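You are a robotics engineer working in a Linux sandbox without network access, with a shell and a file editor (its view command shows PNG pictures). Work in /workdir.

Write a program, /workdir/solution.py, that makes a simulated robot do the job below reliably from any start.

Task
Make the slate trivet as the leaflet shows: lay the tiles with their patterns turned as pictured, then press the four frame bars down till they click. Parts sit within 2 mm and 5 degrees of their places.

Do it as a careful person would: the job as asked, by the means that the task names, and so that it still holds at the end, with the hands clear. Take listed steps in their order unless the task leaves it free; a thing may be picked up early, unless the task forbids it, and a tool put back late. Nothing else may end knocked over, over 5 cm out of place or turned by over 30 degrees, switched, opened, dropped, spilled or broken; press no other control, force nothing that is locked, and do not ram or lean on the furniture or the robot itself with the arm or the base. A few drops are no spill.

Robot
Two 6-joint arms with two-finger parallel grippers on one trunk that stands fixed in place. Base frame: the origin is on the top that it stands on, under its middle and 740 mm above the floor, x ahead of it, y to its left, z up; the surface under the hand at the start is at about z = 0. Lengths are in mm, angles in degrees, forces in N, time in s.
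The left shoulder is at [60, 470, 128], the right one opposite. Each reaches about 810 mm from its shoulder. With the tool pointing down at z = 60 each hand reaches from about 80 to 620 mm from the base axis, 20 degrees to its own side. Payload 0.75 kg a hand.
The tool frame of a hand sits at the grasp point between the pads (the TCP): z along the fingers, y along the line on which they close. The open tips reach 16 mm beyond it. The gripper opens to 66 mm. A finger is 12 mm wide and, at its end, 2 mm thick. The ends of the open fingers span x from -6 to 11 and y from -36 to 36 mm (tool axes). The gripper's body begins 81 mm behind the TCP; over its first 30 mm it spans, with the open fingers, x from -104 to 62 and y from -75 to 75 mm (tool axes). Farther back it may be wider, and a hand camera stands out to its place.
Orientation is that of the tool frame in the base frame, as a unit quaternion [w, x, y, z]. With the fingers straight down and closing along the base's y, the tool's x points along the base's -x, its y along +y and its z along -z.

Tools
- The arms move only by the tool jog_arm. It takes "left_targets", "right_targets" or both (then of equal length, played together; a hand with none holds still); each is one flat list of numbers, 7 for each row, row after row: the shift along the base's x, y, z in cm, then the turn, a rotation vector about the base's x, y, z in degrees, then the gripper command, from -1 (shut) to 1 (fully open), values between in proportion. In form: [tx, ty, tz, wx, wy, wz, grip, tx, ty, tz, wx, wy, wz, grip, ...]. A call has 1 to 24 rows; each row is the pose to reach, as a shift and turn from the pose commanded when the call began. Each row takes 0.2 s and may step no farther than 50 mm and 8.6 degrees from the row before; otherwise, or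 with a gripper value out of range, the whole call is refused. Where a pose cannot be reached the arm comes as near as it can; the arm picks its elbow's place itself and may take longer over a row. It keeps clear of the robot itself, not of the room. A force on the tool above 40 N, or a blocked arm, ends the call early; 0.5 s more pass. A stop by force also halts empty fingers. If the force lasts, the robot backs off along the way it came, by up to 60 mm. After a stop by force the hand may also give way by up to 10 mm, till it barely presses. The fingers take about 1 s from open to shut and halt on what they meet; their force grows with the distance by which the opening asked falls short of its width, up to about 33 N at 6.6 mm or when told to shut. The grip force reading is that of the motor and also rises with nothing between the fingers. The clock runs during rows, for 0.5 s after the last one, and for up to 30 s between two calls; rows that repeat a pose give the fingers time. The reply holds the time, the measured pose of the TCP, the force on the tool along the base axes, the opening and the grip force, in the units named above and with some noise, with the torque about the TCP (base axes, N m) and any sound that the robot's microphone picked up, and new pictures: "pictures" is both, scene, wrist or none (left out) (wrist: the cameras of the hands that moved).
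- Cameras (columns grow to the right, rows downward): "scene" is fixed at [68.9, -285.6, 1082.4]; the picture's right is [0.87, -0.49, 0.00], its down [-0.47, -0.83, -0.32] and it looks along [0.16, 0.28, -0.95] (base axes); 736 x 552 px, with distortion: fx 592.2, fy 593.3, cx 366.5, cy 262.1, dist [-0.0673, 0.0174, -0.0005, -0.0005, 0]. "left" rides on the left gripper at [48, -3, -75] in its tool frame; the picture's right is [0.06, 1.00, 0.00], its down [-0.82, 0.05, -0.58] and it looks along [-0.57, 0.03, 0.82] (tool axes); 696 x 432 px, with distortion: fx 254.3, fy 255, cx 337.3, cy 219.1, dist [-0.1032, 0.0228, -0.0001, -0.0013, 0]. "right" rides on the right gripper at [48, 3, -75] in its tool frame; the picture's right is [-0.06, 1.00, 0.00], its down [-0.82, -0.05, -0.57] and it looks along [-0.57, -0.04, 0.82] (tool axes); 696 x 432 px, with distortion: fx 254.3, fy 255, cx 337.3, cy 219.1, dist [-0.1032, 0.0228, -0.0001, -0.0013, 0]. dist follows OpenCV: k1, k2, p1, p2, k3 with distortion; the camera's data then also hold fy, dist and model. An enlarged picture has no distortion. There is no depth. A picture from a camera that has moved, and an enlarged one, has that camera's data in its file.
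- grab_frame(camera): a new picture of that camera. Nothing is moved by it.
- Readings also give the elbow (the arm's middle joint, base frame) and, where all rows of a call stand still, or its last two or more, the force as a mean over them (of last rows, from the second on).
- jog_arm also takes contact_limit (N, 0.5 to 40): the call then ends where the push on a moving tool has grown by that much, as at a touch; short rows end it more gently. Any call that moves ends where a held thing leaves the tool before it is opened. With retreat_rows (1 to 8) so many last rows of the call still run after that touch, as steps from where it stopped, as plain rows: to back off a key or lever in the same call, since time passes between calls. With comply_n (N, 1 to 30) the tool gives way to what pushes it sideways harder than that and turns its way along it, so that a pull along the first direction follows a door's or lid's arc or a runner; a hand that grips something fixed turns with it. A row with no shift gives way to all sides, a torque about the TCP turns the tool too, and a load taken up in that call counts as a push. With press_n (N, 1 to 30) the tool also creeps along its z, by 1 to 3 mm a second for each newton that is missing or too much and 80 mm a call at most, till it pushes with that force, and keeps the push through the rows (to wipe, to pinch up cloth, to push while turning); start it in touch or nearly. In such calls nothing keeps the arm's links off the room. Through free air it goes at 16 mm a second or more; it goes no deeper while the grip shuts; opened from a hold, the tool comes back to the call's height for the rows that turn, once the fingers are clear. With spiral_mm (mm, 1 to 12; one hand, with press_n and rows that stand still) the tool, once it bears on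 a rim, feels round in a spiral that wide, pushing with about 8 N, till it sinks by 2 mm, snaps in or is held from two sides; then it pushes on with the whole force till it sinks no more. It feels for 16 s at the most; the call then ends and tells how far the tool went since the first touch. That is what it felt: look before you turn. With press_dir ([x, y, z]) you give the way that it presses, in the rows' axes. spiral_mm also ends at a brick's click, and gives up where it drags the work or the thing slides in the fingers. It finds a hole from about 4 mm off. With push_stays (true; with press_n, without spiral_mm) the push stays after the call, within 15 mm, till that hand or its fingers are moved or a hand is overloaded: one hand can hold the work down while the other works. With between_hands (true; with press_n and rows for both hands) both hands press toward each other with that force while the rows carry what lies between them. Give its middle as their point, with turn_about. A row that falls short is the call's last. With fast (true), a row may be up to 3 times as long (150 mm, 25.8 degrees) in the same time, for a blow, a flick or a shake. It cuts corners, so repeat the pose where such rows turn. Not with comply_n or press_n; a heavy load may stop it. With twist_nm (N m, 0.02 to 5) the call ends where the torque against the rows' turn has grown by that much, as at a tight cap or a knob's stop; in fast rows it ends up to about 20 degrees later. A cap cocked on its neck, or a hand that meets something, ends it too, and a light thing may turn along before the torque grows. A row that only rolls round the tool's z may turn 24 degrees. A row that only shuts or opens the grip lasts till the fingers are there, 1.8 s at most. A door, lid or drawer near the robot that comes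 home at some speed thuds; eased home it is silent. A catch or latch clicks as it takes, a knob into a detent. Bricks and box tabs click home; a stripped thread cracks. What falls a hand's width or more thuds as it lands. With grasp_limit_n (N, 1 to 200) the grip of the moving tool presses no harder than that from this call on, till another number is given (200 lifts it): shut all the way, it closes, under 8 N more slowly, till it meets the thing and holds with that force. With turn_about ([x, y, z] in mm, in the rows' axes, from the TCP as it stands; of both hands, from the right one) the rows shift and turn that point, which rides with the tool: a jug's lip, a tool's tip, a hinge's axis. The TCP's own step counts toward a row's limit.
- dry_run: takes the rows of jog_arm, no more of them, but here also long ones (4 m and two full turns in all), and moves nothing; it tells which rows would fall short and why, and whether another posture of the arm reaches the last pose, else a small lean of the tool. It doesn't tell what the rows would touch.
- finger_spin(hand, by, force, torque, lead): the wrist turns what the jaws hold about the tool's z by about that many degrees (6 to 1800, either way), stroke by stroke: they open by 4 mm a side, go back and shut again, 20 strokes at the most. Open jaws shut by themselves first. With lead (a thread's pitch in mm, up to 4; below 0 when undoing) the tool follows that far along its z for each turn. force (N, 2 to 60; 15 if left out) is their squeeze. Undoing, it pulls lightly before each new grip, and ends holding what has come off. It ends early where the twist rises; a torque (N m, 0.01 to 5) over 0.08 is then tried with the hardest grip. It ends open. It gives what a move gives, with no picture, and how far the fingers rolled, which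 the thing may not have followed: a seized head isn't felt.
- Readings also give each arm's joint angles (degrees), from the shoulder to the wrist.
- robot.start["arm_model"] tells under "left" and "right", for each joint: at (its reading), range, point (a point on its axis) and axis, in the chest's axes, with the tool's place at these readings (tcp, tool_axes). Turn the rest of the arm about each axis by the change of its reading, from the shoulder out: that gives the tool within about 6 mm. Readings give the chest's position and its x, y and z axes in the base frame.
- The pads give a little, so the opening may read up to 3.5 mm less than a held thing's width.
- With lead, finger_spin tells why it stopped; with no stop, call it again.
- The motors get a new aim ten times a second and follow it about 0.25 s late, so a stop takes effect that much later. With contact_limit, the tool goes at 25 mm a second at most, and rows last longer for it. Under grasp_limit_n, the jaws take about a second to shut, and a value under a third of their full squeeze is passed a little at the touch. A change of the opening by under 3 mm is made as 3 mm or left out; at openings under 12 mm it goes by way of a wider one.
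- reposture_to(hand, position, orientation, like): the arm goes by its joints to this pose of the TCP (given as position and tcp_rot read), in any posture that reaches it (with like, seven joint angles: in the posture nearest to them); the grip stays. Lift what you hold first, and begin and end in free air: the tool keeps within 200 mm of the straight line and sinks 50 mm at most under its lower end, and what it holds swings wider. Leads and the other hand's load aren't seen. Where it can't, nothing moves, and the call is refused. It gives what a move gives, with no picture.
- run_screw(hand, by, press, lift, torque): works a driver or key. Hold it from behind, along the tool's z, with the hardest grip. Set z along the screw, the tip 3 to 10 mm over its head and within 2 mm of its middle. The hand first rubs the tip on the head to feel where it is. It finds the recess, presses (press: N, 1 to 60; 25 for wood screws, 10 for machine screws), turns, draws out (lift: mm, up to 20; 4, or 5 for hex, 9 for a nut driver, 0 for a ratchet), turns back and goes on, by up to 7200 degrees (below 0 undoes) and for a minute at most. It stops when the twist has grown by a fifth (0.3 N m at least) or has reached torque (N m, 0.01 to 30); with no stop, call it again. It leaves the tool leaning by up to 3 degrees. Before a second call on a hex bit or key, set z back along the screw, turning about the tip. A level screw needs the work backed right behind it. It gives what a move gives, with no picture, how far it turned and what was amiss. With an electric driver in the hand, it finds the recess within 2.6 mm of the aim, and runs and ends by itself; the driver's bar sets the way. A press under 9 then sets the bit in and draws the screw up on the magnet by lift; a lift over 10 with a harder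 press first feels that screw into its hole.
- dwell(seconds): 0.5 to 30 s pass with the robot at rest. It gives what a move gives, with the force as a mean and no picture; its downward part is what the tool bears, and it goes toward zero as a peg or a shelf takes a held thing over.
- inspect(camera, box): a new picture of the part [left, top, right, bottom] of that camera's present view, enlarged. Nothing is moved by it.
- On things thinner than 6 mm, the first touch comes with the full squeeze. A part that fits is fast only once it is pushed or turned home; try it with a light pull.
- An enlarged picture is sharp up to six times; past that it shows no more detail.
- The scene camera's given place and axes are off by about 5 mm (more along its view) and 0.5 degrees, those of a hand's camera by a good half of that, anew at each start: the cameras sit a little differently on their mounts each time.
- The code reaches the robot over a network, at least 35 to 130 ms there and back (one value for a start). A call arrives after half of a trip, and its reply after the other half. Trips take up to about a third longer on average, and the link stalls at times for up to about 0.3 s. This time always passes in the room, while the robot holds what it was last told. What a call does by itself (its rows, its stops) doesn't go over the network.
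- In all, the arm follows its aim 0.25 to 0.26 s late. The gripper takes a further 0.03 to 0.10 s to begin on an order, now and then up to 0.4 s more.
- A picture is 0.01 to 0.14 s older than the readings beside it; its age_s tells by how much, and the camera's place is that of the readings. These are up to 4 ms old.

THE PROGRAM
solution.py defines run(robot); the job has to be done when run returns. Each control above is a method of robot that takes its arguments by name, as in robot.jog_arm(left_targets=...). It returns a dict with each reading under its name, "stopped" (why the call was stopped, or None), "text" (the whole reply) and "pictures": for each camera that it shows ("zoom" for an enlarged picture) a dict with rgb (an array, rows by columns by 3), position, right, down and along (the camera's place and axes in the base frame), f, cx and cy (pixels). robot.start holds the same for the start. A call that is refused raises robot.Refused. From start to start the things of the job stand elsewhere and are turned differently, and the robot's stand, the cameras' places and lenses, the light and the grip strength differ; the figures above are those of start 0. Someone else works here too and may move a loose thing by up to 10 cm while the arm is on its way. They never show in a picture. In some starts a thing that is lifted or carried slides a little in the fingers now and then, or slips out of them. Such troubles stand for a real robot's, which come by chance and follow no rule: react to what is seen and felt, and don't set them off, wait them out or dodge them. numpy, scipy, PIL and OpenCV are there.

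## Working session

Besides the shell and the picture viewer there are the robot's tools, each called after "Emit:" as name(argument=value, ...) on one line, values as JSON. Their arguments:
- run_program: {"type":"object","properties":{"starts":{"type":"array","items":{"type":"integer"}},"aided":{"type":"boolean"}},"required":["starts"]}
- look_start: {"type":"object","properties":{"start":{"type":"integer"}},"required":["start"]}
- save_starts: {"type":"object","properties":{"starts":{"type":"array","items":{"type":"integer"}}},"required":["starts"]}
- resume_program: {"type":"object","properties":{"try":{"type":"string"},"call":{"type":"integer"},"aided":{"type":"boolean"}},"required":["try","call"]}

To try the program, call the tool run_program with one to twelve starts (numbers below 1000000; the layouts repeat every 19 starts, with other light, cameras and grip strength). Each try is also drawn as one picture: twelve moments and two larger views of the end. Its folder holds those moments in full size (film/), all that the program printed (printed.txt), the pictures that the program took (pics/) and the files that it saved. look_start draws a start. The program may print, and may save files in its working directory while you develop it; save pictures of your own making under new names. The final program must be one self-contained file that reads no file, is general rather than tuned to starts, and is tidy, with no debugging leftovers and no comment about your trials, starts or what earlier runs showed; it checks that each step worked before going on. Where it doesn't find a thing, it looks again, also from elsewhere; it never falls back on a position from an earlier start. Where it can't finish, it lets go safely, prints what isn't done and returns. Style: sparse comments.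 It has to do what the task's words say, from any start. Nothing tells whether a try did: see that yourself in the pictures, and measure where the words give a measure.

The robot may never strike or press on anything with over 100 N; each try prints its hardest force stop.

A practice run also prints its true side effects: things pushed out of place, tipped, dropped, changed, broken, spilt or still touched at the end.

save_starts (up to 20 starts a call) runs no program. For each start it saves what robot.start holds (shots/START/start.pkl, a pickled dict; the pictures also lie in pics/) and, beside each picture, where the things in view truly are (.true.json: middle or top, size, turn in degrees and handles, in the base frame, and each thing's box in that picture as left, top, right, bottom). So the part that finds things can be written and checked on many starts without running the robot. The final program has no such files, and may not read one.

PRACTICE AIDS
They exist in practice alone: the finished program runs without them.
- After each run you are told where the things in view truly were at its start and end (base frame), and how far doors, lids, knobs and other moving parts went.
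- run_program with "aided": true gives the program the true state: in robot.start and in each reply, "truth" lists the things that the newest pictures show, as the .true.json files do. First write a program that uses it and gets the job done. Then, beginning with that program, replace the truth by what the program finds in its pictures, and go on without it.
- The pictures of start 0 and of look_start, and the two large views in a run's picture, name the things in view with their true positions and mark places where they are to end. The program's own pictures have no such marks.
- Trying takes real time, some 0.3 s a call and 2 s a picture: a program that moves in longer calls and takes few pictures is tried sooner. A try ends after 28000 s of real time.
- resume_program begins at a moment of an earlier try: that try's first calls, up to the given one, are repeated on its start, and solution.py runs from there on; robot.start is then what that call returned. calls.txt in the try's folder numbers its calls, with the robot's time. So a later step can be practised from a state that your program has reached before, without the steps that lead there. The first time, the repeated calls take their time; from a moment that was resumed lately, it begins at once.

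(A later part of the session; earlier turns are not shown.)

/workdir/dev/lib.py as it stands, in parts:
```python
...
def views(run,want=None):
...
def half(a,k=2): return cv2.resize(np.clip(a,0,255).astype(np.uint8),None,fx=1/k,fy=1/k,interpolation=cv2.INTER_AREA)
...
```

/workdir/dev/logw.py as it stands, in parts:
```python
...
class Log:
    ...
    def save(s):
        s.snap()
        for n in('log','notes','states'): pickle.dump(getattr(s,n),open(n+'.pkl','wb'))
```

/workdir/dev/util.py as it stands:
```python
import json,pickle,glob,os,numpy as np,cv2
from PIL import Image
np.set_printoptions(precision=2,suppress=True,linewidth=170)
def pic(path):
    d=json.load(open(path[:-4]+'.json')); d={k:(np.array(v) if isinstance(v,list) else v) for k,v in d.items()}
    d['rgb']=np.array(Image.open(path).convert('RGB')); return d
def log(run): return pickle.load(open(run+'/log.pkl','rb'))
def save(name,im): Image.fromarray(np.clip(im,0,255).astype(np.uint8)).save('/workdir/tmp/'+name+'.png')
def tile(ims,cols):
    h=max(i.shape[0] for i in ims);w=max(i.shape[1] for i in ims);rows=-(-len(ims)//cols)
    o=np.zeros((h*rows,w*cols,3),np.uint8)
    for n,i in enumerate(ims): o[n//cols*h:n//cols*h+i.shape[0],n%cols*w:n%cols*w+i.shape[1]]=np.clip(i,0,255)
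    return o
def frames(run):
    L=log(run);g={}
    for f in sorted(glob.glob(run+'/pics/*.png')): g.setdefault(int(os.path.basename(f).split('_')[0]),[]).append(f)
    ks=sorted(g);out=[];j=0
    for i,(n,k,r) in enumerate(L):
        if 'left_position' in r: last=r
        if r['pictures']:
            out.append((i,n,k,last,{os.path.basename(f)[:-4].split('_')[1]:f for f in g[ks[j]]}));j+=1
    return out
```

```bash
cd /workdir/runs/032_start101; grep -v "  base\|  down\|  slid\|  above\|  inward\|  relaxed\|  hold\|  width\|  grasp\|  press" say.txt | cut -c1-190 | head -150
```

```text
[2] fingers left 1.0 [-44.4   -5.99  86.97]
[4] fingers right 1.0 [-45.86   3.45  93.73]
[20] errors [ 0.55  0.3  -0.46 -2.03  0.69 -1.15  0.01 -0.15  0.06 -0.21 -0.03 -1.45 -0.03  1.26 -0.01  0.02 -0.14 -0.05 -8.61  0.03] [-381.16  -49.72  -21.82]
[37] errors [-0.04 -0.53  0.33  0.47  0.06 -2.2   0.1   0.03 -0.15 -0.12  0.05 -0.21 -0.78  1.14 -0.    0.    0.23  1.55 -7.68  0.21] [-379.28  -51.2   -21.76]
[64] survey 14 Counter({'gray': 1, 'corner': 1})
[91] survey 14 Counter({'gray': 1, 'corner': 1})
[91] TROUBLE no sun piece can be reached
[119] survey 14 Counter({'gray': 1, 'corner': 1})
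[119] TROUBLE no sun piece can be reached
[147] survey 14 Counter({'gray': 1, 'corner': 1})
[147] TROUBLE no sun piece can be reached
[175] survey 14 Counter({'gray': 1, 'corner': 1})
[175] TROUBLE no sun piece can be reached
[176] TAKE sun left 1.0 [-182.88   40.74   -8.79] 1 grasp [0. 0. 0.] [0. 0. 0.] 59.0 to [  0. -26.   5.] True
[180]   part sun 1.0 44 [-0.49  0.43  0.21 -0.44 -1.4   4.24] [1.12 0.54 0.25 0.11 0.07 0.28]
[182]   part sun 1.0 44 [ 0.07  0.12  0.05 -0.01 -0.02  0.16] [0.76 0.41 0.21 0.09 0.06 0.21]
[189] TAKE sun right 3.5 [ 113.79 -360.84   -8.74] 2 grasp [-15.69   0.   179.32] [0.  0.  0.5] 59.0 to [  0. -26.   5.] True
[196]   part sun 1.0 44 [ 1.98 -0.95  0.69 -1.05  4.95  5.5 ] [1.15 0.59 0.21 0.09 0.08 0.3 ]
[199]   part sun 1.0 44 [ 0.07 -0.09 -0.   -0.35 -0.29  0.23] [0.83 0.47 0.17 0.07 0.06 0.22]
[219]   part sun 1.0 35 [-3.14 -0.11 -0.02  0.41 -0.21  0.49] [1.26 0.91 0.23 0.1  0.08 0.33]
[223]   part sun 1.0 35 [ 0.54  5.15  0.14 -0.31  0.33  0.42] [1.3  1.3  0.25 0.1  0.11 0.37]
[223] SEAT sun [  0. -26.] [-1.21  2.03 -0.08] [0.43 0.12 2.18] [1.83 3.53 0.82 2.52]
[230]   touch [ 0.34  0.3  -0.07 -0.59 -0.17  0.19] [-1.6 -2.6 12.6] [-0.43 -0.12 -2.18] [0.53 0.85 0.  ]
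[231]   drag [ 0.32 -0.01 -0.08  1.53  1.4   0.23] [-4.1 -7.1  9.4]
[236]   part sun 0.94 35 [-4.48  0.4  -0.31  0.32  0.02  0.67] [1.28 0.94 0.24 0.1  0.09 0.32]
[240]   part sun 1.0 35 [ 3.91 -0.14  0.14  0.08  0.53 -1.17] [1.25 1.22 0.23 0.09 0.08 0.31]
[240] SEAT sun [  0. -26.] [-4.92 -0.86 -0.09] [0.53 0.38 2.41] [ 4.81  4.08  0.69 -0.04]
[246]   touch [ 0.25 -0.28 -0.04  0.47  0.03 -0.18] [-1.4 -3.  12. ] [-0.53 -0.38 -2.41] [-0.62  0.79  0.  ]
[247]   drag [-0.   -0.16 -0.1   0.57  0.47  0.1 ] [ 0.9 -2.9  9.5]
[248]   drag [ 0.48 -0.34 -0.04 -3.49  5.77  0.54] [ 3.1 -0.1  4.3]
[252]   part sun 0.97 35 [-3.72 -0.22  0.17  0.36  0.07  0.84] [1.23 0.9  0.23 0.1  0.08 0.32]
[256]   part sun 0.94 35 [ 3.11  0.44 -0.41 -0.14  0.44 -1.3 ] [1.36 1.33 0.24 0.09 0.09 0.34]
[256] SEAT sun [  0. -26.] [-5.27  1.39  0.  ] [0.42 0.39 2.53] [ 4.13  5.29 -0.28  0.88]
[284] survey 15 Counter({'gray': 1})
[284] TAKE sun left 1.2 [-183.     45.86   -8.16] 1 grasp [  0.   0. 180.] [0. 0. 0.] 59.0 to [ 0. 26.  5.] True
[287]   part sun 1.0 44 [-0.55  0.88  0.28 -0.89 -6.33  3.92] [0.93 0.45 0.21 0.12 0.07 0.27]
[289]   part sun 0.99 44 [-0.07 -0.05  0.01  0.3   0.1  -0.09] [0.66 0.34 0.18 0.09 0.06 0.19]
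[294] TAKE rust left 1.7 [-210.19  255.25  -18.42] 12 grasp [ 0. 10.  0.] [0.  0.  0.5] 59.0 to [-52.  26.   5.] True
[298]   part rust 1.0 28 [-0.65 -3.97  0.5   1.62 -0.21  9.06] [1.39 1.18 0.23 0.09 0.07 0.3 ]
[300]   part rust 1.0 28 [ 0.01 -0.01  0.03 -0.46  0.43 -0.16] [0.87 0.63 0.2  0.07 0.06 0.23]
[319]   part rust 1.0 37 [ 0.53 -0.51  0.13  0.24 -0.29  0.32] [1.04 0.52 0.25 0.11 0.07 0.29]
[322]   part rust 1.0 37 [-1.04  0.48 -0.21  0.29 -0.22  0.32] [0.53 1.07 0.25 0.07 0.11 0.3 ]
[322] SEAT rust [-52.  26.] [-0.17  0.13 -0.02] [ 0.48 -0.22 -0.26] [-0.13 -0.28 -0.24 -0.39]
[322] TAKE rust left 1.8 [101.94 195.66  -5.75] 1 grasp [-15.69   0.   179.32] [0.  0.  0.5] 59.0 to [52. 26.  5.] True
[326]   part rust 1.0 28 [1.46 0.47 0.65 0.78 0.87 1.  ] [1.44 1.03 0.25 0.11 0.08 0.38]
[328]   part rust 1.0 28 [ 0.06  0.06 -0.02  0.38 -0.05  0.27] [0.86 0.63 0.2  0.08 0.06 0.24]
[353]   part rust 0.99 37 [ 0.02 -1.   -0.03  0.3  -0.15  1.16] [1.1  0.56 0.26 0.12 0.08 0.33]
[357]   part rust 0.99 37 [-0.3   0.66 -0.21 -0.41 -0.43 -0.15] [0.51 0.93 0.24 0.08 0.11 0.3 ]
[357] SEAT rust [52. 26.] [ 0.07 -0.28 -0.14] [-0.16 -0.19 -0.09] [-0.24 -0.18 -0.01  0.05]
[357] TAKE rust right 4.9 [  73.48 -178.13   -4.78] 1 grasp [-15.69   0.   179.32] [0.  0.  0.5] 59.0 to [-52. -26.   5.] True
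[364]   part rust 1.0 28 [-0.85  1.92  0.08 -2.25 -2.89  1.13] [1.61 1.12 0.28 0.13 0.08 0.41]
[367]   part rust 1.0 37 [ 0.19  0.42  0.03  0.37  0.42 -0.22] [0.91 0.57 0.2  0.07 0.06 0.24]
[373] TROUBLE the right arm was stopped: stopped in row 6 (right hand): the held thing left the tool; the commanded pose is now the measured one
[377] found again rust [  72.21 -183.32   -7.25] [ 21.84 -32.74] 5 35
[377] TAKE rust right 4.4 [  72.21 -183.32   -7.25] 5 grasp [  7.85   7.85 -89.75] [0.  0.  0.5] 59.0 to [-52. -26.   5.] True
[380]   part rust 1.0 28 [ 2.45  3.41  0.17 -0.92  0.86  3.69] [1.03 1.55 0.25 0.08 0.1  0.38]
[382]   part rust 0.99 37 [-0.25  0.58 -0.04  0.33  0.   -0.28] [0.59 0.93 0.21 0.07 0.07 0.25]
[406]   part rust 1.0 28 [ 0.58  0.33 -0.11 -0.52  0.32 -0.5 ] [0.95 1.34 0.25 0.08 0.1  0.35]
[410]   part rust 1.0 28 [ 0.07 -1.11  0.    0.37 -0.03  0.75] [1.33 0.93 0.24 0.1  0.08 0.34]
[410] SEAT rust [-52. -26.] [ 1.75  0.54 -0.17] [-0.47  0.27 -1.06] [-1.56 -0.1  -2.02 -0.56]
[414]   touch [ 0.43 -0.23  0.06  0.13 -0.61  2.95] [ 0.3 -0.8 12.4] [ 0.47 -0.27  1.06] [ 0.63 -0.77  0.  ]
[415]   drag [ 0.62 -0.25  0.56 -0.62 -0.73  0.55] [2.2 6.4 6.4]
[416]   drag [ 0.2  -0.12  0.18  1.14 -4.26  0.63] [-1.7  3.3  5.9]
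[421]   part rust 1.0 28 [ 0.54 -0.06 -0.11  0.02 -0.65 -0.06] [1.42 1.02 0.26 0.11 0.08 0.39]
[425]   part rust 1.0 37 [-1.69  0.21  0.08 -0.33 -0.05 -0.66] [0.73 1.24 0.23 0.08 0.09 0.31]
[425] SEAT rust [-52. -26.] [ 0.15  0.76 -0.1 ] [-0.23 -0.67 -0.82] [-0.57 -0.45 -1.2  -1.08]
[425] TAKE rust right 7.2 [ -86.69 -261.02   -6.05] 3 grasp [ 0. 20.  0.] [0. 0. 1.] 59.0 to [ 52. -26.   5.] True
[429]   part rust 1.0 28 [-1.82  1.17 -0.26 -1.45 -1.98  1.62] [1.8  1.77 0.24 0.08 0.09 0.33]
[432]   part rust 1.0 28 [-0.33  0.09  0.02  0.2   0.09  0.31] [1.02 0.95 0.2  0.06 0.06 0.23]
[455]   part rust 1.0 28 [1.09 0.83 0.09 0.69 0.4  0.12] [1.51 1.36 0.25 0.09 0.09 0.35]
[458]   part rust 0.98 37 [-0.6  -0.88  0.06 -0.13  0.01 -0.48] [0.64 0.33 0.28 0.19 0.07 0.26]
[458] SEAT rust [ 52. -26.] [0.3  0.03 0.16] [ 0.62  0.37 -0.3 ] [-0.16 -0.19 -0.41 -0.44]
[458] TAKE gray right 0.6 [ -87.3  -178.67   -4.72] 0 grasp [ -0.  -0. -90.] [0. 0. 0.] 59.0 to [  0. -78.   5.] True
[462]   part gray 1.0 37 [-0.31 -1.62 -0.19 -0.19 -2.39  0.27] [0.61 1.25 0.3  0.08 0.14 0.38]
[464]   part gray 1.0 37 [-0.47  0.99  0.04  0.12  0.03  0.07] [0.42 0.8  0.23 0.06 0.1  0.23]
[489]   part gray 1.0 37 [ 0.23  0.3  -0.05  0.53  0.64  0.63] [0.53 1.05 0.25 0.07 0.11 0.29]
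[493]   part gray 1.0 37 [ 1.88 -0.59 -0.16  0.19 -0.55 -0.4 ] [1.21 0.63 0.28 0.12 0.08 0.34]
[493] SEAT gray [  0. -78.] [ 0.51 -0.04  0.03] [ 0.47  0.15 -0.68] [-0.91 -0.49 -0.88 -0.45]
[521] survey 15 Counter({'gray': 1})
[523] TROUBLE there is no place to look from
[551] survey 15 Counter({'gray': 1})
[553] TROUBLE there is no place to look from
[581] survey 15 Counter({'gray': 1})
[583] TROUBLE there is no place to look from
[584] TAKE corner right 4.1 [ -13.67 -212.8    -4.46] 1 grasp [ 0.  0. 90.] [0. 0. 0.] 59.0 to [-52. -78.   5.] True
[589]   part corner 0.98 50 [-0.25  1.22  0.26 -0.88 -0.82  0.65] [0.53 0.96 0.24 0.08 0.12 0.31]
[591]   part corner 0.98 50 [ 0.15  0.28  0.08  0.1  -0.09  0.17] [0.38 0.64 0.2  0.06 0.1  0.22]
[612]   part corner 1.0 50 [ 0.72  0.2   0.05 -0.42 -0.51  0.67] [0.51 0.88 0.23 0.07 0.12 0.29]
[615]   part corner 1.0 50 [-0.53 -1.2  -0.18  0.07  0.07 -0.04] [0.89 0.52 0.22 0.11 0.07 0.28]
[615] SEAT corner [-52. -78.] [ 0.72 -0.61 -0.06] [-0.38 -0.46  0.62] [0.07 0.67 0.57 1.17]
[615] TAKE corner right 5.4 [ 108.64 -245.37   -3.04] 1 grasp [-7.85  7.85 89.75] [-0.  -6.   0.5] 59.0 to [ 52. -78.   5.] True
[619]   part corner 0.95 50 [ 0.11  0.29 -0.29 -3.27 -1.17 -1.11] [0.77 1.25 0.24 0.09 0.12 0.37]
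[621]   part corner 0.98 50 [-0.26  0.45  0.04 -0.2  -0.21 -0.  ] [0.49 0.73 0.18 0.06 0.08 0.23]
[638]   part corner 0.99 50 [ 0.3   1.99  0.09 -0.1  -0.59  0.28] [0.67 1.03 0.21 0.08 0.09 0.28]
[642]   part corner 0.94 50 [-0.31 -1.72 -0.03  0.35  0.15  0.04] [1.15 0.72 0.2  0.11 0.08 0.34]
[642] SEAT corner [ 52. -78.] [0.07 0.97 0.04] [ 0.11 -0.5   0.5 ] [0.07 0.88 0.12 0.94]
[670] survey 15 Counter({'gray': 1})
[670] TROUBLE no corner piece can be reached
[698] survey 16 Counter({'gray': 1})
[698] TROUBLE no corner piece can be reached
[726] survey 15 Counter({'gray': 1})
[726] TROUBLE no corner piece can be reached
[754] survey 15 Counter({'gray': 1})
[754] TROUBLE no corner piece can be reached
[782] survey 15 Counter({'gray': 1})
[782] TROUBLE no corner piece can be reached
[783] TAKE corner left 0.8 [ -8.   183.93  -5.81] 1 grasp [0. 0. 0.] [0. 0. 0.] 59.0 to [-52.  78.   5.] True
[785]   part corner 0.99 50 [-1.31 -0.25 -0.29 -0.48 -4.11  1.29] [0.94 0.53 0.23 0.12 0.07 0.3 ]
[787]   part corner 0.98 50 [ 0.1   0.47  0.03 -0.33  0.12  0.57] [0.58 0.35 0.19 0.1  0.06 0.2 ]
[809]   part corner 0.94 50 [-0.57  0.34 -0.18 -0.68 -0.51 -0.04] [0.81 0.51 0.22 0.13 0.07 0.28]
[811]   part corner 1.0 50 [ 1.    0.02  0.33 -0.    0.03  0.55] [0.49 0.86 0.21 0.07 0.11 0.28]
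[811] SEAT corner [-52.  78.] [-0.1  -0.44  0.01] [-0.64 -0.44  0.26] [0.04 0.41 0.12 0.49]
[811] TAKE corner left 1.0 [-28.46 255.49  -5.51] 2 grasp [ 0.  0. 90.] [0. 0. 0.] 59.0 to [52. 78.  5.] True
[814]   part corner 0.98 50 [ 1.05 -0.26  0.21 -1.75 -0.04  0.22] [0.53 0.95 0.22 0.07 0.11 0.3 ]
[816]   part corner 1.0 50 [ 0.17 -0.04  0.06  0.06  0.34  0.23] [0.37 0.62 0.18 0.05 0.09 0.21]
[842]   part corner 0.94 50 [-0.53  0.47 -0.   -0.26 -0.53  0.04] [0.57 0.89 0.21 0.07 0.13 0.32]
[844]   part corner 1.0 50 [ 0.59  0.3   0.11 -0.08  0.13  0.21] [0.83 0.43 0.19 0.1  0.07 0.25]
[844] SEAT corner [52. 78.] [-0.2   0.33  0.05] [-0.31 -0.42  0.26] [0.04 0.21 0.32 0.48]
[871] survey 15 Counter({'gray': 1})
[871] TROUBLE no sun piece can be reached
[872] TAKE sun left 4.7 [-183.76   34.63   -7.84] 2 grasp [ 0.  0. 90.] [0. 0. 0.] 59.0 to [ 0. 26.  5.] True
[877]   part sun 0.99 44 [ 1.41 -0.04 -0.1   0.23  5.41  2.74] [0.51 0.89 0.23 0.07 0.09 0.28]
[911] survey 15 Counter({'gray': 1})
[911] TAKE sun left 4.7 [-183.84   35.65   -8.22] 2 grasp [ -0.  -0. -90.] [0. 0. 0.] 59.0 to [ 0. 26.  5.] True
[916]   part sun 1.0 44 [ 2.74 -0.38 -0.48  0.    4.32  3.12] [0.54 0.99 0.27 0.08 0.12 0.3 ]
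[918]   part sun 1.0 44 [ 0.15  0.19  0.03 -0.13 -0.18  0.16] [0.36 0.64 0.21 0.06 0.09 0.21]
[920] found again sun [-184.12   39.03   -5.14] [-0.29 -0.94] 2 36
[920] TAKE sun left 8.0 [-184.12   39.03   -5.14] 2 grasp [-15.69  15.69  89.  ] [-0. -6.  1.] 59.0 to [ 0. 26.  5.] True
[923]   part sun 1.0 35 [-1.79  0.95  0.08  0.43  0.9   0.24] [1.41 1.25 0.22 0.09 0.09 0.35]
[925]   part sun 1.0 35 [0.   0.12 0.01 0.04 0.6  0.23] [0.74 0.73 0.18 0.06 0.07 0.23]
[931] found again sun [-183.82   38.94   -6.06] [-0.13 -0.99] 2 32
[931] TAKE sun left 10.2 [-183.82   38.94   -6.06] 2 grasp [ -0.  -0. -90.] [0. 0. 0.] 59.0 to [ 0. 26.  5.] True
[936]   part sun 1.0 44 [ 1.2  -1.68 -0.07  0.03  0.84  1.15] [0.55 1.   0.25 0.07 0.11 0.29]
[969] survey 16 Counter({'gray': 1})
[969] TAKE sun left 7.6 [-184.19   36.55   -9.56] 6 grasp [ 15.69  15.69 -89.  ] [0. 6. 1.] 59.0 to [ 0. 26.  5.] True
[974]   part sun 1.0 35 [ 4.26 -3.24  0.45  0.81  3.28  5.13] [1.46 1.3  0.23 0.08 0.09 0.31]
[976]   part sun 1.0 35 [ 0.62 -0.17 -0.06 -0.09  0.25  0.13] [0.77 0.78 0.18 0.06 0.06 0.22]
[981] found again sun [-183.83   38.87   -6.65] [-0.45 -0.96] 2 32
[981] TAKE sun left 10.8 [-183.83   38.87   -6.65] 2 grasp [ 0.  0. 90.] [0. 6. 0.] 59.0 to [ 0. 26.  5.] True
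[984]   part sun 1.0 44 [ 0.59 -1.48  0.04  0.36  1.27  1.54] [0.53 0.92 0.22 0.07 0.09 0.29]
[986]   part sun 1.0 44 [ 0.16 -0.03  0.    0.19  0.3   0.21] [0.39 0.61 0.19 0.06 0.08 0.2 ]
[990] TROUBLE the left arm was stopped: stopped in row 6 (left hand): the held thing left the tool; the commanded pose is now the measured one
[994] found again sun [-183.33   40.61   -5.15] [-14.35  -0.67] 2 31
[1021] survey 15 Counter({'gray': 1})
[1023] TROUBLE there is no place to look from
[1051] survey 15 Counter({'gray': 1})
[1053] TROUBLE there is no place to look from
[1056]   part sun 0.99 44 [ 0.08 -0.69 -0.01 -0.76  0.21  0.83] [0.49 0.88 0.24 0.07 0.11 0.28]
[1056] TROUBLE a laid tile is not to be seen
[1059] found again sun [ -1.33 -25.64   6.13] [-1.33  0.36] 1 28
```

View /workdir/runs/032_start101/film.png

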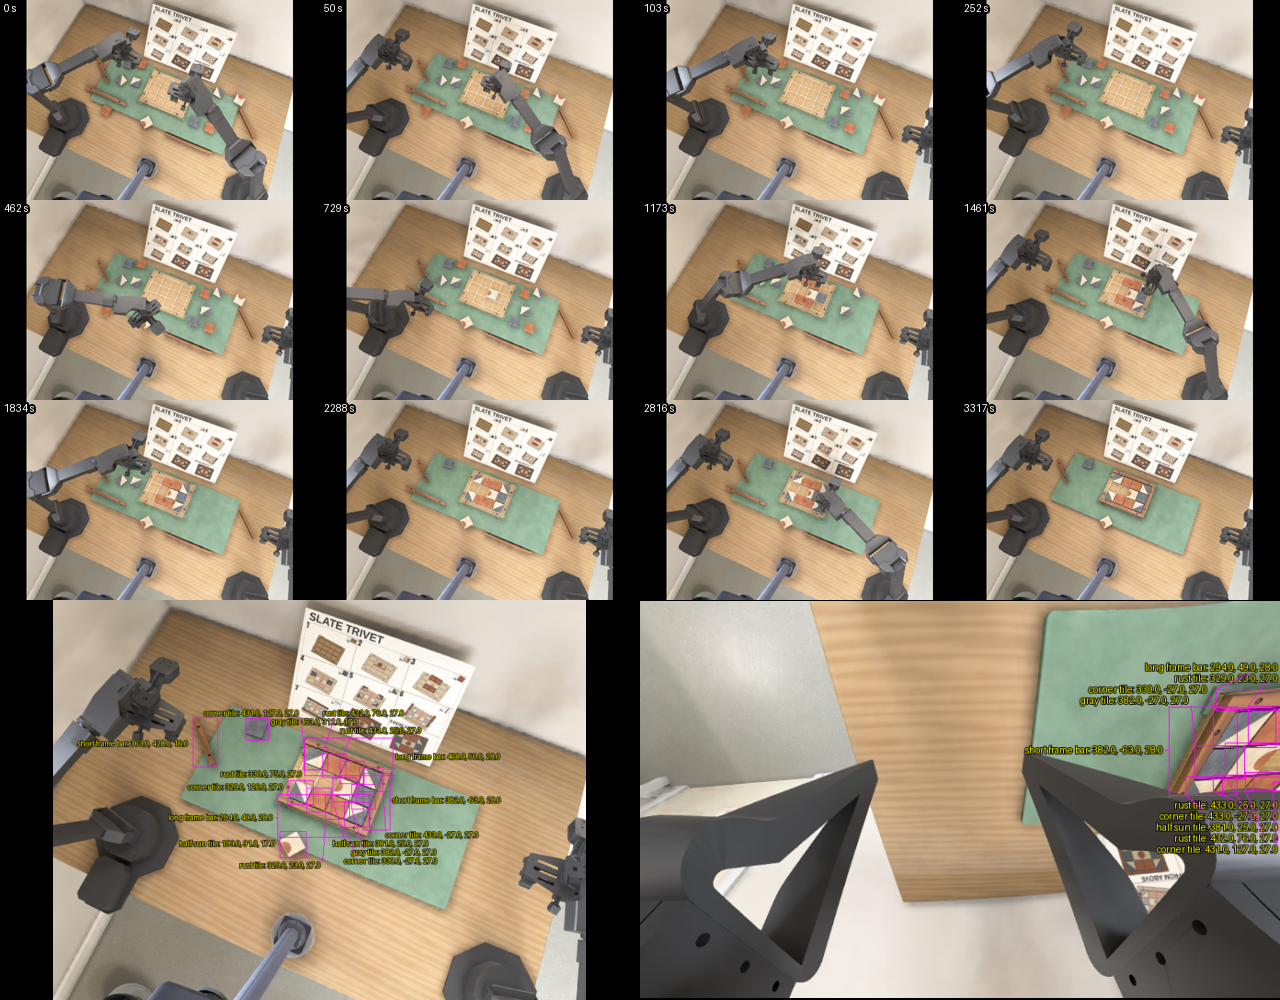

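```bash
cd /workdir/dev; cat > g8.py <<'E'
from lib import *
V=views('/workdir/runs/032_start101')
D={v.n['index']:v for v in V}
print(sorted(D)[:60])
ims=[half(D[k].rgb,2) for k in (10,26,180,182,196,287,289,785,877,918,1056) if k in D]
sv=[v for v in V if v.n['tag']=='survey' and v.n['side']=='left'][:8]
ims+=[half(v.rgb,2) for v in sv[4:8]]
save('c101',tile(ims,4))
E
python3 g8.py; sed -n 151,400p ../runs/032_start101/say.txt >/dev/null; grep -v "  base\|  down\|  slid\|  above\|  inward\|  relaxed\|  hold\|  width\|  grasp\|  press" ../runs/032_start101/say.txt | cut -c1-150 | tail -n +151 | grep -v "PEGS\|over\|threaded\|level"
```

```text
[2, 4, 9, 11, 14, 17, 20, 25, 27, 30, 34, 37, 40, 41, 43, 44, 46, 47, 49, 50, 54, 55, 57, 58, 60, 61, 63, 64, 67, 68, 70, 71, 73, 74, 76, 77, 81, 82, 84, 85, 87, 88, 90, 91, 95, 96, 98, 99, 101, 102, 104, 105, 109, 110, 112, 113, 115, 116, 118, 119]
[1061]   part rust 1.0 37 [-0.07 -0.2   0.06 -0.14  0.1   0.68] [1.07 0.54 0.26 0.11 0.07 0.3 ]
[1063]   part rust 1.0 37 [ 0.63  0.29  0.01  0.27 -0.09 -0.34] [0.52 1.01 0.24 0.07 0.1  0.29]
[1063] SEAT rust [-52. -26.] [ 0.08 -0.3  -0.05] [-0.13 -0.54 -0.01] [-0.17 -0.1   0.08  0.14]
[1065]   part rust 1.0 37 [ 0.07 -0.12  0.05  0.11 -0.28  0.72] [0.49 0.96 0.24 0.07 0.1  0.27]
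[1069]   part rust 1.0 37 [ 0.29 -0.27  0.08 -0.21  0.32 -0.52] [1.07 0.53 0.26 0.11 0.07 0.29]
[1069] SEAT rust [-52.  26.] [0.39 0.22 0.11] [ 0.54 -0.17 -0.21] [-0.28  0.04 -0.47 -0.14]
[1071]   part rust 1.0 37 [ 0.08  0.04  0.08 -0.34 -0.29  0.67] [1.04 0.53 0.24 0.1  0.07 0.28]
[1074]   part rust 0.99 37 [ 0.02  0.15  0.05  0.34 -0.15  0.17] [0.5  0.96 0.25 0.07 0.12 0.29]
[1074] SEAT rust [52. 26.] [ 0.24  0.16 -0.03] [-0.25 -0.39  0.07] [ 0.04  0.24 -0.09  0.11]
[1076]   part rust 1.0 37 [ 1.03  0.2   0.05 -0.15 -0.29  0.87] [1.23 0.73 0.23 0.08 0.08 0.31]
[1081]   part rust 1.0 28 [ 0.22  2.47 -0.4   0.36  0.35 -0.18] [1.06 1.37 0.26 0.08 0.11 0.37]
[1081] SEAT rust [ 52. -26.] [ 0.64 -0.09  0.05] [ 0.46  0.4  -0.91] [-0.68 -0.6  -1.22 -1.14]
[1085]   part gray 1.0 37 [-0.1  -0.45 -0.04 -0.19  0.31  0.01] [0.64 1.09 0.23 0.07 0.09 0.3 ]
[1089]   part gray 1.0 28 [-1.84  2.21 -0.16 -0.04 -0.17 -0.14] [1.24 0.87 0.23 0.09 0.07 0.29]
[1089] TROUBLE a laid tile is not to be seen
[1093] TROUBLE there is no place to look from
[1094] TAKE short left 6.5 [ 0.19 99.6  15.84] 75 grasp [-90.  -0.  -0.] [53.6  2.5  0. ] 23.0 to [-30.   180.     0.19] False
[1101]   part short 0.36 18 [ 0.15  0.36 -0.   -0.07 -0.53 -0.56] [0.98 0.23 0.82 0.74 0.85 0.24]
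[1103] found again short [ -0.37 112.21   5.95] [ 0.54 14.2 ] 10 46
[1106]   part short 0.84 77 [-2.91 -0.68 -0.07  1.85  2.38 -3.03] [0.78 0.67 0.09 0.23 0.08 0.41]
[1121]   part short 0.82 56 [ 0.73  0.02 -0.03  0.21  0.1   0.48] [2.71 0.8  0.09 0.24 0.28 0.5 ]
[1135]   part short 0.82 56 [ 0.43  0.1  -0.03 -0.08 -0.18 -0.2 ] [2.76 0.8  0.08 0.25 0.28 0.55]
[1149]   part short 0.82 56 [ 0.81 -0.43  0.09  0.11  0.34  0.65] [2.65 0.75 0.09 0.24 0.27 0.47]
[1157]   part short 0.82 56 [-0.31  0.62 -0.15 -0.06 -0.22 -1.08] [2.63 0.73 0.09 0.25 0.28 0.5 ]
[1157] TAKE short right 7.1 [   6.82 -434.63  -13.83] 88 grasp [-90.  -0.  -0.] [-47.6   2.5   0. ] 23.0 to [ -50.   -200.      0.19] False
[1164]   part short 0.96 28 [-0.19 -0.17 -0.13 -0.2   0.4   0.63] [0.7  0.14 0.69 0.22 0.84 0.17]
[1179] TAKE short right 0.4 [ -49.21 -200.43   -4.5 ] 0 grasp [0. 0. 0.] [-47.6   0.    0. ] 28.0 to [   0.  -114.4    6. ] True
[1186]   part short 0.97 36 [ 0.05  0.05 -0.01  1.01 -0.46  0.39] [0.89 0.35 0.13 0.15 0.15 0.39]
[1208]   part short 0.99 77 [ 0.81  0.07  0.38 -0.02 -0.17 -1.16] [0.85 0.55 0.15 0.2  0.12 0.3 ]
[1219]   part short 0.97 77 [ 0.1   0.1  -0.24  0.13  0.24 -1.18] [0.84 0.55 0.14 0.2  0.11 0.3 ]
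[1219] TAKE long right 9.1 [-201.79 -192.26  -10.31] 88 grasp [ -0.   127.28 127.28] [83.   2.5  0. ] 23.0 to [-130.    -80.      0.19] False
[1226]   part long 1.0 24 [ 0.13 -0.22  0.09 -0.14 -0.9  -0.01] [0.87 0.13 0.58 0.15 0.87 0.25]
[1237] TAKE long right 0.4 [-129.42  -78.81   -4.5 ] 0 grasp [  0.   0. 180.] [83. -0.  0.] 28.0 to [-88.45   0.     6.  ] True
[1244]   part long 0.97 34 [-0.17  0.06 -0.14 -0.48  0.86  0.17] [0.91 0.28 0.13 0.11 0.22 0.45]
[1262]   part long 1.0 92 [ 0.15 -0.53  0.01 -0.17 -0.19 -1.04] [0.63 0.27 0.16 0.32 0.13 0.19]
[1276]   part long 1.0 92 [ 0.1  -0.29 -0.04  0.13  0.22 -0.91] [0.62 0.26 0.16 0.32 0.13 0.18]
[1303] survey 15 Counter({'gray': 1})
[1303] TROUBLE no long piece can be reached
[1331] survey 16 Counter({'gray': 1})
[1331] TROUBLE no long piece can be reached
[1332] TAKE long left 2.0 [-137.39  295.84   -4.25] 3 grasp [0. 0. 0.] [89.  0.  0.] 28.0 to [88.45  0.    6.  ] True
[1335] TROUBLE there is no clear way
[1341] found again long [-136.16  294.19   -4.21] [ 1.59 -0.5 ] 1 73
[1341] TAKE long left 1.5 [-136.16  294.19   -4.21] 1 grasp [  0.   0. 180.] [83. -0.  0.] 28.0 to [88.45  0.    6.  ] True
[1348]   part long 0.86 32 [ 0.06  0.34 -0.22  0.47  0.46 -0.06] [0.96 0.28 0.14 0.08 0.22 0.45]
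[1376]   part long 1.0 66 [-0.08  1.51 -0.26 -0.41 -0.23 -1.57] [0.7  0.28 0.18 0.33 0.15 0.19]
[1387]   part long 1.0 66 [ 0.08  0.25  0.16 -0.09 -0.05 -1.12] [0.65 0.26 0.18 0.33 0.15 0.17]
[1390]   part rust 1.0 37 [ 0.03 -0.28 -0.08 -0.14 -0.18  0.31] [1.02 0.53 0.25 0.11 0.07 0.29]
[1392]   part rust 0.99 37 [ 0.61 -0.03 -0.04  0.08  0.1  -0.03] [0.49 0.94 0.24 0.07 0.1  0.27]
[1392] SEAT rust [52. 26.] [ 0.27 -0.3  -0.11] [-0.35 -0.53  0.3 ] [0.06 0.29 0.31 0.54]
[1394]   part corner 0.99 50 [-0.18  0.02 -0.02 -0.03  0.21  0.01] [0.45 0.88 0.19 0.06 0.1  0.26]
[1398]   part corner 0.99 50 [ 0.82 -0.91  0.09  0.17  0.23  1.17] [0.86 0.51 0.21 0.1  0.07 0.27]
[1398] SEAT corner [52. 78.] [-0.64  0.31  0.18] [-0.44 -0.11 -0.06] [-0.45  0.08 -0.2   0.34]
[1400]   part corner 0.99 50 [-1.08  0.93  0.21  1.2   0.27  1.52] [0.47 0.91 0.2  0.07 0.1  0.26]
[1404]   part corner 1.0 50 [ 0.95 -1.26 -0.25 -0.84 -0.26 -1.58] [0.85 0.46 0.21 0.11 0.07 0.27]
[1404] SEAT corner [-52.  78.] [-1.49  1.63  0.3 ] [-0.29 -0.21 -0.79] [-0.73 -2.1   0.52 -0.85]
[1406]   part rust 1.0 37 [ 0.21  0.11 -0.02  0.12 -0.44  0.98] [0.53 1.02 0.26 0.07 0.11 0.3 ]
[1410]   part rust 1.0 29 [ 0.07  0.58 -0.25 -0.14  0.52 -0.78] [1.   0.59 0.25 0.13 0.07 0.31]
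[1410] SEAT rust [-52.  26.] [ 0.57 -0.42 -0.1 ] [ 0.52 -0.16 -0.07] [-0.49 -0.01 -0.13  0.35]
[1412]   part rust 1.0 37 [ 0.2  -0.04  0.04  0.63 -0.55  1.39] [1.01 0.52 0.25 0.11 0.07 0.29]
[1414]   part rust 0.94 37 [-0.13  0.47 -0.15 -0.66  0.83 -0.27] [0.58 1.04 0.25 0.07 0.12 0.31]
[1414] SEAT rust [-52. -26.] [ 0.5   0.16 -0.08] [-0.16 -1.04 -0.78] [-0.92 -0.5  -1.05 -0.64]
[1416]   part corner 0.99 43 [ 0.35  0.13  0.03  0.81  0.8  -0.14] [0.37 0.72 0.21 0.07 0.15 0.27]
[1418]   part corner 1.0 41 [-0.41  1.6  -0.02 -0.27  0.24  0.02] [1.03 0.75 0.19 0.11 0.07 0.3 ]
[1418] SEAT corner [-52. -78.] [ 0.31  0.53 -0.1 ] [0.34 0.62 0.48] [0.58 0.84 0.13 0.39]
[1422]   part corner 1.0 41 [ 0.48  0.68  0.05 -0.06  0.21 -0.4 ] [1.13 1.09 0.2  0.08 0.08 0.29]
[1427]   part corner 0.99 50 [-0.6  -0.25 -0.19  0.06 -0.37  0.03] [0.56 0.28 0.23 0.16 0.06 0.22]
[1427] SEAT corner [ 52. -78.] [0.05 0.22 0.02] [ 0.09 -0.35  0.09] [-0.02  0.16  0.02  0.2 ]
[1429]   part rust 1.0 30 [-0.44  0.12 -0.16 -0.04  0.11  0.08] [0.75 0.39 0.27 0.16 0.07 0.26]
[1431]   part rust 1.0 37 [ 0.49 -0.66  0.06  0.27 -0.02  0.17] [0.69 1.22 0.23 0.08 0.08 0.31]
[1431] SEAT rust [ 52. -26.] [-0.25  0.02 -0.06] [ 0.51  0.43 -0.17] [-0.26 -0.28 -0.05 -0.07]
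[1433] END
```

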